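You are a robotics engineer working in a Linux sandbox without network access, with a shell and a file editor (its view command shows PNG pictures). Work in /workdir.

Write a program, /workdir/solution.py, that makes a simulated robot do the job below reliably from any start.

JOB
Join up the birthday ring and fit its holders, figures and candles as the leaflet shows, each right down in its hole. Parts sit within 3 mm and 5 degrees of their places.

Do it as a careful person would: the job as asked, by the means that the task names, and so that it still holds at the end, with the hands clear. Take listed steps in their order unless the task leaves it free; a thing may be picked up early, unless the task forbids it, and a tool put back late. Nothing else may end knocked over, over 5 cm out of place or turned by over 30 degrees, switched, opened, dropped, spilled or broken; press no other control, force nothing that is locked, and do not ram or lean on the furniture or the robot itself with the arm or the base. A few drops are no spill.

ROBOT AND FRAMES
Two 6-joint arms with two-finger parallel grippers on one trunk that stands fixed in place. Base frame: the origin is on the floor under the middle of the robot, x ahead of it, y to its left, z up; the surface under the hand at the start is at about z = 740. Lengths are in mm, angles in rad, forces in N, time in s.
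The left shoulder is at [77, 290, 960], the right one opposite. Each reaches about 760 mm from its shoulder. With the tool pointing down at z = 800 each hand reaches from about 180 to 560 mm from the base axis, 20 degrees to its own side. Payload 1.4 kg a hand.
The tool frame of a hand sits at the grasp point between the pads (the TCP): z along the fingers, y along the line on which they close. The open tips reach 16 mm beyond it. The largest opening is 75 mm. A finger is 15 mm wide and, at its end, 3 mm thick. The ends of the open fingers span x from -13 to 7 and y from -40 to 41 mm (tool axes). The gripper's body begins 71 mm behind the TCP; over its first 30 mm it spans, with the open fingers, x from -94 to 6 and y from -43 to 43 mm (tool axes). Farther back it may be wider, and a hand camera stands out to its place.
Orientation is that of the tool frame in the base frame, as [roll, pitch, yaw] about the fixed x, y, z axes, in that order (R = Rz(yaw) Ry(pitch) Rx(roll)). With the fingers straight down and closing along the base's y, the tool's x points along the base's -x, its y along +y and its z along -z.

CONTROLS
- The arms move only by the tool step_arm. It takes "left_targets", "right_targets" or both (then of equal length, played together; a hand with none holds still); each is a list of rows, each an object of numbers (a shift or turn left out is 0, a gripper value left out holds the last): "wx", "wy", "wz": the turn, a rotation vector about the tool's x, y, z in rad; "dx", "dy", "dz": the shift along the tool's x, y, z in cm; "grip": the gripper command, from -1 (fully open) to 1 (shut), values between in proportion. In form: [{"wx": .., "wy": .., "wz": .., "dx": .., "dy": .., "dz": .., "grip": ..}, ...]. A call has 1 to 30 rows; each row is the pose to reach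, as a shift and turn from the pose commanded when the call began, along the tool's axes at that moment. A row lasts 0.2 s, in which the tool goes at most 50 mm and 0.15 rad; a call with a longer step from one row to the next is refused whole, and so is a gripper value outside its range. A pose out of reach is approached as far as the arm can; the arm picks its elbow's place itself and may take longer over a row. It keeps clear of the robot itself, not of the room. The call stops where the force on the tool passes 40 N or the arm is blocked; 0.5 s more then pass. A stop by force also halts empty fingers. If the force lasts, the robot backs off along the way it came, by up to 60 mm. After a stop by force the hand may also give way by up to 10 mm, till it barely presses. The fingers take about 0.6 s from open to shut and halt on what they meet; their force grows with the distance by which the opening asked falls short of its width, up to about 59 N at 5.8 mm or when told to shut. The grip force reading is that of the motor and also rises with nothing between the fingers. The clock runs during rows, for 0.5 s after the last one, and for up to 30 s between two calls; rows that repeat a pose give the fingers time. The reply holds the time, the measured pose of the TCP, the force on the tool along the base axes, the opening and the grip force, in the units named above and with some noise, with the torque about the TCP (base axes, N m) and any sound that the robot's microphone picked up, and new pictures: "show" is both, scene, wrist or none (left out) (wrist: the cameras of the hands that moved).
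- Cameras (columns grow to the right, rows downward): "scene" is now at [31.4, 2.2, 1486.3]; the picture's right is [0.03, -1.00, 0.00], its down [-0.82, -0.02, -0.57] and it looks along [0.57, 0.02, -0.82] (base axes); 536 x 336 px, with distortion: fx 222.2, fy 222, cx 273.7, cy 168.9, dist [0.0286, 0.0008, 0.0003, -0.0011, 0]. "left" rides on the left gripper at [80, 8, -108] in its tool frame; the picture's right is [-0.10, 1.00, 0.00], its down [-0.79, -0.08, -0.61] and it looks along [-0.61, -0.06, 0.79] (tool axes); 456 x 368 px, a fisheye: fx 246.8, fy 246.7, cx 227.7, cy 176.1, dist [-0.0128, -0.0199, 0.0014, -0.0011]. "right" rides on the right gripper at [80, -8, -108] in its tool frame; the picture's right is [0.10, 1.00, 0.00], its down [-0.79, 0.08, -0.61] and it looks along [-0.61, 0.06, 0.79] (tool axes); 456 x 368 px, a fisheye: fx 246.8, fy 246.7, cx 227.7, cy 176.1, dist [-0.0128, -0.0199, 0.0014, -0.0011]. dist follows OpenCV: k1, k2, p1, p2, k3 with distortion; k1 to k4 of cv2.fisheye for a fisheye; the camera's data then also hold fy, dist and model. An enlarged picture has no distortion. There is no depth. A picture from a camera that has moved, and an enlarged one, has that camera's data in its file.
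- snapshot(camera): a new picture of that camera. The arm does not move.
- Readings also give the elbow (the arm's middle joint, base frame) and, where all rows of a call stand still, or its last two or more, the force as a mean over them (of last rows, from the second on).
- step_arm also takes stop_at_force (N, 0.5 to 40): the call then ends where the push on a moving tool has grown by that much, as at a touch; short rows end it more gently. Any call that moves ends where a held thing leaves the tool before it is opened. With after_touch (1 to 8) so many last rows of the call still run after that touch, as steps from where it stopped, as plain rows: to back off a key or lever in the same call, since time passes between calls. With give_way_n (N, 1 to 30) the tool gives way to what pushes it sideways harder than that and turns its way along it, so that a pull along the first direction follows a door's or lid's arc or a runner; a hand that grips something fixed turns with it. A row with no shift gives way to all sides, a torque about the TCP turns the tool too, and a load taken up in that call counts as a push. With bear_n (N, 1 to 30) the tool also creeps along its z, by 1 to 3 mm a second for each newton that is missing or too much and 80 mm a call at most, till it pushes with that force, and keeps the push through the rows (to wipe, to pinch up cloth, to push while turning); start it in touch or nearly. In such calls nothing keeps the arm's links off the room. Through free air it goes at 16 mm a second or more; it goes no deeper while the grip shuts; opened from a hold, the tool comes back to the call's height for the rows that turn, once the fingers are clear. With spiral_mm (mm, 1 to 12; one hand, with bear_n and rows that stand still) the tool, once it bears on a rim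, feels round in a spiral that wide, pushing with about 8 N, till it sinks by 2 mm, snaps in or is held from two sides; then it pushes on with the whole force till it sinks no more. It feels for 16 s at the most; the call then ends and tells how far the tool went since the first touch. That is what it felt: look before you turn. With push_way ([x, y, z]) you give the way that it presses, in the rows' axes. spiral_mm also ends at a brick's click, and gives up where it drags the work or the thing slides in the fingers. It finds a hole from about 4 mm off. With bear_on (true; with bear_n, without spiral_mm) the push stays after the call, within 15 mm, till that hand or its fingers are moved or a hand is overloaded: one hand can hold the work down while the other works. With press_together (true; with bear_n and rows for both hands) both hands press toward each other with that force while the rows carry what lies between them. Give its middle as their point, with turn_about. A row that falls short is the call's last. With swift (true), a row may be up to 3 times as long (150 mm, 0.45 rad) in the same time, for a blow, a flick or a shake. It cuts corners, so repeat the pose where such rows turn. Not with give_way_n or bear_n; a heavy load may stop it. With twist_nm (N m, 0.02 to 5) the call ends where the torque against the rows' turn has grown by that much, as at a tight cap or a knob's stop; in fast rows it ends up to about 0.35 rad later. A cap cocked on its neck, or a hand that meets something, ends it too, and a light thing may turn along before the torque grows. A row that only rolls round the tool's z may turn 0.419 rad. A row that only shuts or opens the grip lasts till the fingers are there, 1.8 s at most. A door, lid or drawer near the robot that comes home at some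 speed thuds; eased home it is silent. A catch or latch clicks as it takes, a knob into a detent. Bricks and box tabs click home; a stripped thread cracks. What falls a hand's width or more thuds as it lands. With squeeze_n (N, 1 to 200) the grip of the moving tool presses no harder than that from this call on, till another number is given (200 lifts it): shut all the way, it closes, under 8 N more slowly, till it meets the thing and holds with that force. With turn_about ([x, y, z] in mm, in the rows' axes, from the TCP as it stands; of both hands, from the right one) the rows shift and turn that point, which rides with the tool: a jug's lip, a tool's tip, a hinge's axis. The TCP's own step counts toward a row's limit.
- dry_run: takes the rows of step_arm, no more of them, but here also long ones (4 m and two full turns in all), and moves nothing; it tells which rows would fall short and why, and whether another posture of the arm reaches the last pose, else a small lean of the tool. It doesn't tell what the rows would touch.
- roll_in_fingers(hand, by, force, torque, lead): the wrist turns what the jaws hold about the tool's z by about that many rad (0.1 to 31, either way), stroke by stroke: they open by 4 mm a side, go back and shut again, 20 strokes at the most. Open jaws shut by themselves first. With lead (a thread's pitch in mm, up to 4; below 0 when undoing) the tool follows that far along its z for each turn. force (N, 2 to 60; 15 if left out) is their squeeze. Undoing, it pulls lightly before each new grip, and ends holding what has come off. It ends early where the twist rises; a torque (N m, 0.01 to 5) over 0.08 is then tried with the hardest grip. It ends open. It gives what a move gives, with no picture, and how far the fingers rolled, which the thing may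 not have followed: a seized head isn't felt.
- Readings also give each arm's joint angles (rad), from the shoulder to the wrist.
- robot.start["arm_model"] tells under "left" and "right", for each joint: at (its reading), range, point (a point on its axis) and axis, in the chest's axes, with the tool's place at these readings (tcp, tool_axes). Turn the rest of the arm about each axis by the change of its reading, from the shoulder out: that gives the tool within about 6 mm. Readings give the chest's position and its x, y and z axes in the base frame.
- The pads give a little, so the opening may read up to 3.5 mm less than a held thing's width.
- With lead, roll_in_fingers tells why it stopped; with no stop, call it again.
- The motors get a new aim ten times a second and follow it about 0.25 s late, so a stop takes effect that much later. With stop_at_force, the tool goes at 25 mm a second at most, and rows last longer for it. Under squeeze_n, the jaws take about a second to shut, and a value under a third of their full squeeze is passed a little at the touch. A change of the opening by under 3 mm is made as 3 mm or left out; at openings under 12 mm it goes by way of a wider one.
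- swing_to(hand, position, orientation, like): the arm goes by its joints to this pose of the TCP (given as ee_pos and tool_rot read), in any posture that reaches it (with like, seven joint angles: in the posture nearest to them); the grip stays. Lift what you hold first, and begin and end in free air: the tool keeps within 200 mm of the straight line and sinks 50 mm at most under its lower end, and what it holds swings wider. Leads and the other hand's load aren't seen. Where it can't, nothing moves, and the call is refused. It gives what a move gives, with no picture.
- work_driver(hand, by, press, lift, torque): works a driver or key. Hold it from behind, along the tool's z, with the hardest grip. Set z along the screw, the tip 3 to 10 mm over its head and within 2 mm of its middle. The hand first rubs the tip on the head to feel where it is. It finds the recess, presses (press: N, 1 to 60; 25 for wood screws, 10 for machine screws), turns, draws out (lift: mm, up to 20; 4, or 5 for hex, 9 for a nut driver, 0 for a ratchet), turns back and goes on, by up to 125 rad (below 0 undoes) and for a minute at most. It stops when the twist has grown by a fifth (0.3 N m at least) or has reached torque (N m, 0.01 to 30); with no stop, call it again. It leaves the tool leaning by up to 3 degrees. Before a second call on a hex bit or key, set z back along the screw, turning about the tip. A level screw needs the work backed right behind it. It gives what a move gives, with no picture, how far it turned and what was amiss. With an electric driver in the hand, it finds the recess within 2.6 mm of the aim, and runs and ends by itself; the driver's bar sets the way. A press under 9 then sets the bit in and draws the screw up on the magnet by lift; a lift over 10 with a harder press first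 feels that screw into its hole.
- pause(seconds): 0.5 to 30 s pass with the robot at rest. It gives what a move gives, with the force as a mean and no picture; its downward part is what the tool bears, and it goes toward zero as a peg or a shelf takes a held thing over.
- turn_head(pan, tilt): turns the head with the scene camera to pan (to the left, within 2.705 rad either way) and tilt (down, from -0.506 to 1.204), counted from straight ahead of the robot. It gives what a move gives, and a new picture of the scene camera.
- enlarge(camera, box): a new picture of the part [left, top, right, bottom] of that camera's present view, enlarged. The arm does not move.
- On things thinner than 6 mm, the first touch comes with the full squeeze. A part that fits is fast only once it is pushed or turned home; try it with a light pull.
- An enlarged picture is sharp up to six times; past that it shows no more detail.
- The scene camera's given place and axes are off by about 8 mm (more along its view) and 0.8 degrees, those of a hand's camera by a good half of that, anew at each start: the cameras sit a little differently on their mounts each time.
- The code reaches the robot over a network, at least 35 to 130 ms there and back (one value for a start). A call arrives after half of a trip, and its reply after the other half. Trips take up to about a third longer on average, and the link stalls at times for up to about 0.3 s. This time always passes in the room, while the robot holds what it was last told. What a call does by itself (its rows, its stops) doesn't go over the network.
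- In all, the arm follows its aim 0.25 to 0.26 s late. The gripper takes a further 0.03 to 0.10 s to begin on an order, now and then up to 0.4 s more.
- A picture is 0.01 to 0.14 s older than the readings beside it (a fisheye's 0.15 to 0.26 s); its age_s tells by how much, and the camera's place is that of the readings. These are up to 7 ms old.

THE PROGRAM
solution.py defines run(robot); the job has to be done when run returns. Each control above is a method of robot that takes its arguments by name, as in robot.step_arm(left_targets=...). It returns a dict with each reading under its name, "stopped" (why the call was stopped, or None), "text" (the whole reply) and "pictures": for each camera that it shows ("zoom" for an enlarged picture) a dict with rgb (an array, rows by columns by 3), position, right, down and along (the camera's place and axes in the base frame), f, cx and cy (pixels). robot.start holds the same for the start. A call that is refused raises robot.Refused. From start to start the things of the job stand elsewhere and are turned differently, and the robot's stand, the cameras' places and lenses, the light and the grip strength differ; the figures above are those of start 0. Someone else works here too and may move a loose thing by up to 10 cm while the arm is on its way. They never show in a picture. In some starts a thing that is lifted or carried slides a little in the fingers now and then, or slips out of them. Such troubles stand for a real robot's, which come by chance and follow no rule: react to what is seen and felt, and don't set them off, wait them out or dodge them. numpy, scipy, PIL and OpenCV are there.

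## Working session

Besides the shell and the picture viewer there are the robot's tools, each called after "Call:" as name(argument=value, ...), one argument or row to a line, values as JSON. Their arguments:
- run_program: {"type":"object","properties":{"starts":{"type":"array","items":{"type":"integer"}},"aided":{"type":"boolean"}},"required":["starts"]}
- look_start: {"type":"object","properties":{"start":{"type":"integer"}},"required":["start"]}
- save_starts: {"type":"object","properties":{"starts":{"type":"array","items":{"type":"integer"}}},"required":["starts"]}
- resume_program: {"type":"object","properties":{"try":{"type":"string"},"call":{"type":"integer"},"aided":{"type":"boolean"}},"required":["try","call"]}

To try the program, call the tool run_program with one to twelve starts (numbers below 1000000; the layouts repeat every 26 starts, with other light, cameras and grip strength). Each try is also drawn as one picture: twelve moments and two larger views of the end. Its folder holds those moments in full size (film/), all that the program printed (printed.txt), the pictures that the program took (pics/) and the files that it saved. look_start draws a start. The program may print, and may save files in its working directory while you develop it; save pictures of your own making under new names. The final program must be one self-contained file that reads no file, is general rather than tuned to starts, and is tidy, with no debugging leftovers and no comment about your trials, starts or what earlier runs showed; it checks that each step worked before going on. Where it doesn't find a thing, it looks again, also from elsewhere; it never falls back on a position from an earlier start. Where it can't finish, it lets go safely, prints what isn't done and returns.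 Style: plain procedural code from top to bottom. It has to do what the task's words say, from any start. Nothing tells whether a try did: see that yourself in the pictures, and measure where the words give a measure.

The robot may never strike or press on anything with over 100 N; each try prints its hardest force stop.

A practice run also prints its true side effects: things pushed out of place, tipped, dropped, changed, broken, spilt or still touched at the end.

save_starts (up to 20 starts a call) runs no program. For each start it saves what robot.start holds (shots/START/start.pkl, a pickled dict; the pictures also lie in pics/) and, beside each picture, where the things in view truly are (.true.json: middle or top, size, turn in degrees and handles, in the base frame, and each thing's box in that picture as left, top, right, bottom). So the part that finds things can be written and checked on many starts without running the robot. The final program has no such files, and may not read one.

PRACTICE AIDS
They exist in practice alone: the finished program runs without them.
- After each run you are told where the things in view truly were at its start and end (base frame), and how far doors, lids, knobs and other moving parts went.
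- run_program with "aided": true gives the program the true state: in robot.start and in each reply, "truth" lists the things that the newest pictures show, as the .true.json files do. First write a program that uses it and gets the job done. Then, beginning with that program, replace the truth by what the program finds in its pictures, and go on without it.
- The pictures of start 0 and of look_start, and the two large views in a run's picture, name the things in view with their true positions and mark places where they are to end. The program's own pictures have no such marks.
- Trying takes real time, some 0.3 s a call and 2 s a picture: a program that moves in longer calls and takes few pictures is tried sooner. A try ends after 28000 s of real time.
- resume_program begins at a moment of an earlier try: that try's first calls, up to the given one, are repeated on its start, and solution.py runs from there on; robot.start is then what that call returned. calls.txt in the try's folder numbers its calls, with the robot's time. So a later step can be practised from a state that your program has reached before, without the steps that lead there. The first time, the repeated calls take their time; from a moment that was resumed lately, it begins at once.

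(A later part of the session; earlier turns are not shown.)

```bash
cd /workdir; ls -la src dev tmp runs | head -120
```

```text
dev:
total 40
drwxr-xr-x 2 agent agent 4096 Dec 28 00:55 .
drwxr-xr-x 9 agent agent 4096 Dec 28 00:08 ..
-rw-r--r-- 1 agent agent  603 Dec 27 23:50 an.py
-rw-r--r-- 1 agent agent  918 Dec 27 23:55 cal5.py
-rw-r--r-- 1 agent agent 3927 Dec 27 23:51 fit0.py
-rw-r--r-- 1 agent agent 1530 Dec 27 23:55 kin0.py
-rw-r--r-- 1 agent agent 4076 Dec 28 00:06 lathe0.py
-rw-r--r-- 1 agent agent 2164 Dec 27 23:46 lib0.py
-rw-r--r-- 1 agent agent 2092 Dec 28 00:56 mod.py
-rw-r--r-- 1 agent agent 2229 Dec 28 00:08 x2.py

runs:
total 152
drwxr-xr-x 38 agent agent 4096 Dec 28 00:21 .
drwxr-xr-x  9 agent agent 4096 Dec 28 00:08 ..
drwxr-xr-x  3 agent agent 4096 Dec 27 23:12 002_start1
drwxr-xr-x  4 agent agent 4096 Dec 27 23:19 004_start0
drwxr-xr-x  4 agent agent 4096 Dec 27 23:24 005_start11
drwxr-xr-x  4 agent agent 4096 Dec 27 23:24 005_start6
drwxr-xr-x  4 agent agent 4096 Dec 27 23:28 006_start0
drwxr-xr-x  4 agent agent 4096 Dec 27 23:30 006_start1
drwxr-xr-x  4 agent agent 4096 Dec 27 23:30 006_start10
drwxr-xr-x  4 agent agent 4096 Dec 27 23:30 006_start12
drwxr-xr-x  4 agent agent 4096 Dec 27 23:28 006_start13
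drwxr-xr-x  4 agent agent 4096 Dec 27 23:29 006_start2
drwxr-xr-x  4 agent agent 4096 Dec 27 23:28 006_start3
drwxr-xr-x  4 agent agent 4096 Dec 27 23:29 006_start4
drwxr-xr-x  4 agent agent 4096 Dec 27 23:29 006_start5
drwxr-xr-x  4 agent agent 4096 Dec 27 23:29 006_start7
drwxr-xr-x  4 agent agent 4096 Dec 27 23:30 006_start8
drwxr-xr-x  4 agent agent 4096 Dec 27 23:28 006_start9
drwxr-xr-x  4 agent agent 4096 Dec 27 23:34 007_start14
drwxr-xr-x  4 agent agent 4096 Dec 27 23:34 007_start15
drwxr-xr-x  4 agent agent 4096 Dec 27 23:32 007_start16
drwxr-xr-x  4 agent agent 4096 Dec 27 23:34 007_start17
drwxr-xr-x  4 agent agent 4096 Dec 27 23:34 007_start18
drwxr-xr-x  4 agent agent 4096 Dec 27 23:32 007_start19
drwxr-xr-x  4 agent agent 4096 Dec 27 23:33 007_start20
drwxr-xr-x  4 agent agent 4096 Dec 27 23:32 007_start21
drwxr-xr-x  4 agent agent 4096 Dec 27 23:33 007_start22
drwxr-xr-x  4 agent agent 4096 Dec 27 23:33 007_start23
drwxr-xr-x  4 agent agent 4096 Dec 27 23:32 007_start24
drwxr-xr-x  4 agent agent 4096 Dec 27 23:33 007_start25
drwxr-xr-x  4 agent agent 4096 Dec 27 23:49 008_start5
drwxr-xr-x  4 agent agent 4096 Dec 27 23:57 009_start5
drwxr-xr-x  4 agent agent 4096 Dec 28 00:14 010_start5
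drwxr-xr-x  4 agent agent 4096 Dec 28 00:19 011_start1
drwxr-xr-x  4 agent agent 4096 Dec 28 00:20 011_start2
drwxr-xr-x  4 agent agent 4096 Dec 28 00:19 011_start31
drwxr-xr-x  4 agent agent 4096 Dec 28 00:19 011_start5
drwxr-xr-x  4 agent agent 4096 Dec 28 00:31 012_start1

src:
total 52
drwxr-xr-x 2 agent agent  4096 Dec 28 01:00 .
drwxr-xr-x 9 agent agent  4096 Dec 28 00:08 ..
-rw-r--r-- 1 agent agent 11407 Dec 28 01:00 p0_shapes.py
-rw-r--r-- 1 agent agent 12894 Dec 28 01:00 p1_vision.py
-rw-r--r-- 1 agent agent 13086 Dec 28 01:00 p2_survey.py

tmp:
total 10720
drwxr-xr-x 3 agent agent    4096 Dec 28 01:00 .
drwxr-xr-x 9 agent agent    4096 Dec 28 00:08 ..
-rw-r--r-- 1 agent agent 3121887 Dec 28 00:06 V.pkl
-rw-r--r-- 1 agent agent 2403795 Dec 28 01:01 a.png
-rw-r--r-- 1 agent agent  541948 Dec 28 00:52 b.png
-rw-r--r-- 1 agent agent 1468587 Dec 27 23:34 c.png
-rw-r--r-- 1 agent agent     476 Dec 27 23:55 cal5.pkl
-rw-r--r-- 1 agent agent    1232 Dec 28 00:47 fing.py
-rw-r--r-- 1 agent agent     890 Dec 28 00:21 fr.py
-rw-r--r-- 1 agent agent     853 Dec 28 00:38 fr2.py
-rw-r--r-- 1 agent agent     795 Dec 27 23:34 g2.py
-rw-r--r-- 1 agent agent     548 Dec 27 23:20 grid.py
-rw-r--r-- 1 agent agent    1177 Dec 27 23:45 kin.py
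-rw-r--r-- 1 agent agent 3345883 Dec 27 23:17 m.png
-rw-r--r-- 1 agent agent     184 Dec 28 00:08 mk.sh
-rw-r--r-- 1 agent agent     786 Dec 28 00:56 mk_mos.py
-rw-r--r-- 1 agent agent     332 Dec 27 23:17 mont.py
drwxr-xr-x 2 agent agent    4096 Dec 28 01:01 mos
-rw-r--r-- 1 agent agent    1007 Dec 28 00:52 o.py
-rw-r--r-- 1 agent agent    3965 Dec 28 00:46 prof.py
-rw-r--r-- 1 agent agent    1349 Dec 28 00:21 run.py
-rw-r--r-- 1 agent agent    1563 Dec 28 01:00 sv.py
-rw-r--r-- 1 agent agent    1458 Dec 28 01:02 t.py
-rw-r--r-- 1 agent agent     745 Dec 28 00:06 t2.py
-rw-r--r-- 1 agent agent     676 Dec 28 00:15 tags.py
-rw-r--r-- 1 agent agent     651 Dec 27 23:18 tr.py
```

```bash
cd /workdir; cat src/p0_shapes.py
```

```text
"""Joins the birthday ring and fits its holders, figures and candles.

The head camera maps the table. Each part is then measured with the hand's camera, picked up,
measured again in the fingers, steered over its hole, lowered, and checked.
Poses are 4 x 4 matrices in the base frame; lengths are in mm.
"""
import cv2
import numpy as np
from scipy.optimize import least_squares
from scipy.spatial import ConvexHull
from scipy.spatial.transform import Rotation

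# ---------------------------------------------------------------- the kit

TABLE_Z = 740.0
BOARD_Z = 748.0
PIECES = ("blue", "orange", "pink")
RACKS = ("candle rack", "figure rack")
FIGURE_OF = {"blue": "toadstool", "orange": "fir", "pink": "pear"}
COUNTS = {"blue": 1, "orange": 1, "pink": 1, "candle rack": 1, "figure rack": 1,
          "toadstool": 1, "fir": 1, "pear": 1, "candle": 6, "holder": 6}
RING_RADIUS = 90.0
RING_HEIGHT = 20.0
PEG_LENGTH = {"holder": 12.0, "toadstool": 11.0, "fir": 11.0, "pear": 11.0, "candle": 12.0}

# Turned parts: (radius, height) from the foot upwards.
PROFILES = {
    "holder": [(0, 0), (6.45, 0), (7.6, 1.2), (7.6, 12), (13.5, 12), (15, 15), (9.2, 13), (9.2, 25),
               (7.55, 25), (6.7, 22), (6.7, 13), (0, 13)],
    "toadstool": [(0, 0), (7.6, 0), (7.6, 11), (11, 11), (11.5, 14.6), (8.5, 34), (17.9, 36.7), (19.5, 38.8),
                  (18.3, 46.3), (13, 53.8), (5.6, 57.1), (0, 58)],
    "fir": [(0, 0), (7.5, 0), (7.5, 11), (9.85, 11), (9.85, 17.5), (17.6, 18.3), (17.6, 21.1), (10.8, 35),
            (14.7, 35), (14.7, 37.8), (7.1, 50.5), (10.7, 50.7), (10.7, 53.5), (0.9, 69.5), (0, 69.5)],
    "pear": [(0, 0), (7.6, 0), (7.6, 11), (11.6, 11), (16.7, 15.8), (18.7, 24.7), (16.3, 34.8), (10.1, 45.1),
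             (8.1, 53.1), (4.2, 58.1), (1.6, 58.1), (1.8, 66.3), (0, 66.3)],
    "candle": [(0, 0), (5.7, 0), (6, 0.6), (6, 73.3), (2, 82.3), (0.6, 82.3), (0.6, 87.5), (0, 87.5)],
}
CREASES = {"holder": (4, 5, 7, 8)}

# All that is known in a run: the robot, its last reply, the arms, the board and the things.
state = {}


# ---------------------------------------------------------------- poses

def frame(rotation, position):
    pose = np.eye(4)
    pose[:3, :3], pose[:3, 3] = rotation, position
    return pose


def shift(x, y, z):
    return frame(np.eye(3), (x, y, z))


def turn(axis, degrees):
    c, s = np.cos(np.radians(degrees)), np.sin(np.radians(degrees))
    i, j = {"x": (1, 2), "y": (2, 0), "z": (0, 1)}[axis]
    pose = np.eye(4)
    pose[i, i], pose[i, j], pose[j, i], pose[j, j] = c, -s, s, c
    return pose


def inverse(pose):
    return frame(pose[:3, :3].T, -pose[:3, :3].T @ pose[:3, 3])


def apply(pose, points):
    return np.asarray(points, float) @ pose[:3, :3].T + pose[:3, 3]


def nudge(pose, step):
    """The pose turned about its own origin by step[:3] and shifted by step[3:]."""
    return frame(Rotation.from_rotvec(step[:3]).as_matrix() @ pose[:3, :3], pose[:3, 3] + step[3:])


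def between(a, b):
    """The step that nudges a into b."""
    return np.r_[Rotation.from_matrix(b[:3, :3] @ a[:3, :3].T).as_rotvec(), b[:3, 3] - a[:3, 3]]


def unit(vectors):
    return vectors / (np.linalg.norm(vectors, axis=-1, keepdims=True) + 1e-12)


def bearing(vector):
    return np.degrees(np.arctan2(vector[1], vector[0]))


def lean(pose):
    """Degrees between the pose's z and the vertical."""
    return np.degrees(np.arccos(np.clip(pose[2, 2], -1, 1)))


def spread(tilt, yaw, flat, height):
    """Covariance of a pose from its errors in degrees and mm."""
    return np.diag(np.r_[np.radians([tilt, tilt, yaw]), flat, flat, height] ** 2)


# ---------------------------------------------------------------- shapes

def arc(centre, radius, start, end, count=40):
    angles = np.radians(np.linspace(start, end, count))
    return np.add(centre, radius * np.c_[np.cos(angles), np.sin(angles)])


def piece_loops():
    """A ring piece about the ring's centre: its socket lies at -60 degrees, its knob at +60."""
    knob = np.vstack([[(113.37, -0.22), (95.26, -0.22)], arc((90, 10.48), 8.0, -48.9, 228.9),
                      [(84.74, -0.22), (66.33, -0.22)]]) @ turn("z", 60)[:2, :2].T
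    socket = np.vstack([[(66.33, 0.22), (84.02, 0.22)], arc((90, 10.43), 8.79, 227.1, -47.1),
                        [(95.98, 0.22), (113.37, 0.22)]]) @ turn("z", -60)[:2, :2].T
    rim = np.vstack([arc((0, 0), 113.37, -59, 59, 90), knob, arc((0, 0), 66.33, 59, -59, 60), socket])
    return [rim] + [arc(RING_RADIUS * turn("z", angle)[:2, 0], 8.62, 360, 0) for angle in (-40, 0, 40)]


def plank_loops(depth, length, holes=(), radius=0.0):
    rim = np.array([(1, -1), (1, 1), (-1, 1), (-1, -1)]) * (depth / 2, length / 2)
    return [rim] + [arc((0, y), radius, 360, 0) for y in holes]


def distance_field(loops, cell):
    """Signed distance to a figure given by its rim and its holes, on a grid."""
    corner = loops[0].min(0) - 30
    solid = np.zeros(((loops[0].max(0) + 30 - corner) / cell).astype(int)[::-1], np.uint8)
    cv2.fillPoly(solid, [np.round((loop - corner) / cell * 16).astype(np.int32) for loop in loops], 1, shift=4)
    field = cv2.distanceTransform(1 - solid, cv2.DIST_L2, 5) - cv2.distanceTransform(solid, cv2.DIST_L2, 5) + solid
    return {"field": field * cell, "corner": corner, "cell": cell}


def along_loop(loop, step):
    """Evenly spaced points on a closed line, with its direction at each."""
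    sides = np.roll(loop, -1, 0) - loop
    lengths = np.linalg.norm(sides, axis=1)
    ends = np.cumsum(lengths)
    at = np.arange(step / 2, ends[-1], step)
    index = np.searchsorted(ends, at)
    return loop[index] + unit(sides[index]) * (at - ends[index] + lengths[index])[:, None], unit(sides[index])


def flat_shape(loops, height, cell=0.5):
    low, high = loops[0].min(0), loops[0].max(0)
    rim = along_loop(loops[0], 8)[0]
    return {"loops": loops, "height": height, "centre": np.r_[(low + high) / 2, height / 2],
            "reach": np.linalg.norm(np.r_[high - low, height]) / 2,
            "skin": np.vstack([np.c_[rim, np.full(len(rim), z)] for z in (0, height)]),
            **distance_field(loops, cell)}


def turned_shape(profile):
    profile = np.array(profile, float)
    height = profile[:, 1].max()
    section = np.vstack([profile, profile[::-1] * (-1, 1)])
    line = np.vstack([profile, along_loop(profile, 8)[0]])
    return {"profile": profile, "section": section, "height": height, "centre": np.array([0, 0, height / 2]),
            "reach": np.hypot(profile[:, 0], profile[:, 1] - height / 2).max(),
            "skin": np.vstack([np.c_[arc((0, 0), r, 0, 330, 12), np.full(12, z)] for r, z in line if r > 1]),
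            **distance_field([section], 0.2)}


SHAPES = {kind: turned_shape(profile) for kind, profile in PROFILES.items()}
SHAPES.update(dict.fromkeys(PIECES, flat_shape(piece_loops(), RING_HEIGHT, 0.25)))
SHAPES["candle rack"] = flat_shape(plank_loops(34, 236, np.arange(-100, 101, 40), 7.0), 16)
SHAPES["figure rack"] = flat_shape(plank_loops(34, 196, (-75, 0, 75), 8.4), 11)


def distance(kind, pose, points):
    """Signed distance of points from a thing's surface."""
    shape = SHAPES[kind]
    local = apply(inverse(pose), points)
    if "profile" in shape:
        plane = np.stack([np.hypot(local[..., 0], local[..., 1]), local[..., 2]], -1)
    else:
        plane = local[..., :2]
    cells = (plane - shape["corner"]) / shape["cell"]
    inside = np.clip(cells, 0, np.array(shape["field"].shape[::-1]) - 1)
    index = np.rint(inside).astype(int)
    gap = shape["field"][index[..., 1], index[..., 0]] + np.abs(cells - inside).max(-1) * shape["cell"]
    if "profile" in shape:
        return gap
    rise = np.abs(local[..., 2] - shape["height"] / 2) - shape["height"] / 2
    return np.hypot(np.maximum(gap, 0), np.maximum(rise, 0)) + np.minimum(np.maximum(gap, rise), 0)


def middle(kind, pose):
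    return apply(pose, SHAPES[kind]["centre"])


def resting_tilts(kind):
    """The tilts at which a turned part lies still on level ground."""
    shape = SHAPES[kind]
    heights = np.arange(0.25, shape["height"], 0.5)
    radii = np.arange(0.25, 20, 0.5)
    grid = np.stack(np.meshgrid(radii, [0], heights, indexing="ij"), -1).reshape(-1, 3)
    weight = (distance(kind, np.eye(4), grid) < 0) * grid[:, 0]
    balance = np.array([0, weight @ grid[:, 2] / weight.sum()])
    hull = shape["section"][ConvexHull(shape["section"]).vertices]
    tilts = []
    for a, b in zip(hull, np.roll(hull, -1, 0)):
        side = b - a
        if a[0] + b[0] > -1e-6 and 1 < (balance - a) @ unit(side) < np.linalg.norm(side) - 1:
            tilts.append(abs(bearing(side)))
    return sorted(tilts)


RESTING_TILTS = {kind: resting_tilts(kind) for kind in PROFILES}


def resting_pose(kind, place, tilt, yaw):
    """A thing with its middle over place[:2] and its lowest point at the height place[2]."""
    pose = turn("z", yaw) @ turn("y", tilt)
    centre = middle(kind, pose)
    lowest = apply(pose, SHAPES[kind]["skin"])[:, 2].min()
    return shift(place[0] - centre[0], place[1] - centre[1], place[2] - lowest) @ pose


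# The gripper in the tool frame, as convex blocks. A finger's y counts from its pad outwards.
FINGER_BLOCKS = [
    [(6.5, 0, 15.7), (6.5, 3, 15.7), (-6, 0, 15.7), (-6, 3, 15.7),
     (6.5, 1, -11), (6.5, 7.6, -11), (-30, 1, -11), (-30, 7, -11)],
    [(6.5, 1, -11), (6.5, 7.6, -11), (-30, 1, -11), (-30, 7, -11),
     (6.5, 3, -55), (6.5, 25, -55), (-70, 3, -55), (-70, 25, -55)],
    [(x, y, z) for x, z in ((6.5, -55), (-70, -50), (-94, -58), (-94, -71), (6.5, -71)) for y in (3, 25)],
]
BODY_BLOCKS = [
    [(x, y, z) for x in (-94, 6.5) for y in (-43, 43) for z in (-71, -101)],
    [(x, y, z) for x in (-76, -12) for y in (-32, 32) for z in (-101, -200)],
    [(x, y, z) for x in (-12, 80) for y in (-12, 12) for z in (-117, -127)],
    [(x, y, z) for x, z in ((89, -101), (71, -115), (85, -133), (103, -119)) for y in (-19, 19)],
]


def convex_block(corners, step):
    """The bounding planes of a convex block, and points on its faces."""
    corners = np.array(corners, float)
    hull = ConvexHull(corners)
    points = []
    for a, b, c in corners[hull.simplices]:
        count = int(max(np.linalg.norm(a - b), np.linalg.norm(b - c), np.linalg.norm(a - c)) / step) + 1
        points += [a + (b - a) * i / count + (c - a) * j / count
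                   for i in range(count + 1) for j in range(count + 1 - i)]
    points = np.vstack([corners, points])
    kept = np.unique(np.floor(points / step), axis=0, return_index=True)[1]
    return hull.equations, np.vstack([corners, points[kept]])


FINGER = [convex_block(block, step) for block, step in zip(FINGER_BLOCKS, (5, 9, 14))]
BODY = [convex_block(block, step) for block, step in zip(BODY_BLOCKS, (16, 30, 12, 12))]
FINGER_SKIN = np.vstack([points for _, points in FINGER])
BODY_SKIN = np.vstack([points for _, points in BODY])


def finger_skin(opening):
    finger = FINGER_SKIN + (0, opening / 2, 0)
    return np.vstack([finger, finger * (1, -1, 1)])


def gripper_distance(tool, opening, points):
    """Signed distance of points from the fingers and the body behind them."""
    local = apply(inverse(tool), points)
    gap = (local @ BODY[0][0][:, :3].T + BODY[0][0][:, 3]).max(-1)
    local[..., 1] = np.abs(local[..., 1]) - opening / 2
    for planes, _ in FINGER:
        gap = np.minimum(gap, (local @ planes[:, :3].T + planes[:, 3]).max(-1))
    return gap
```

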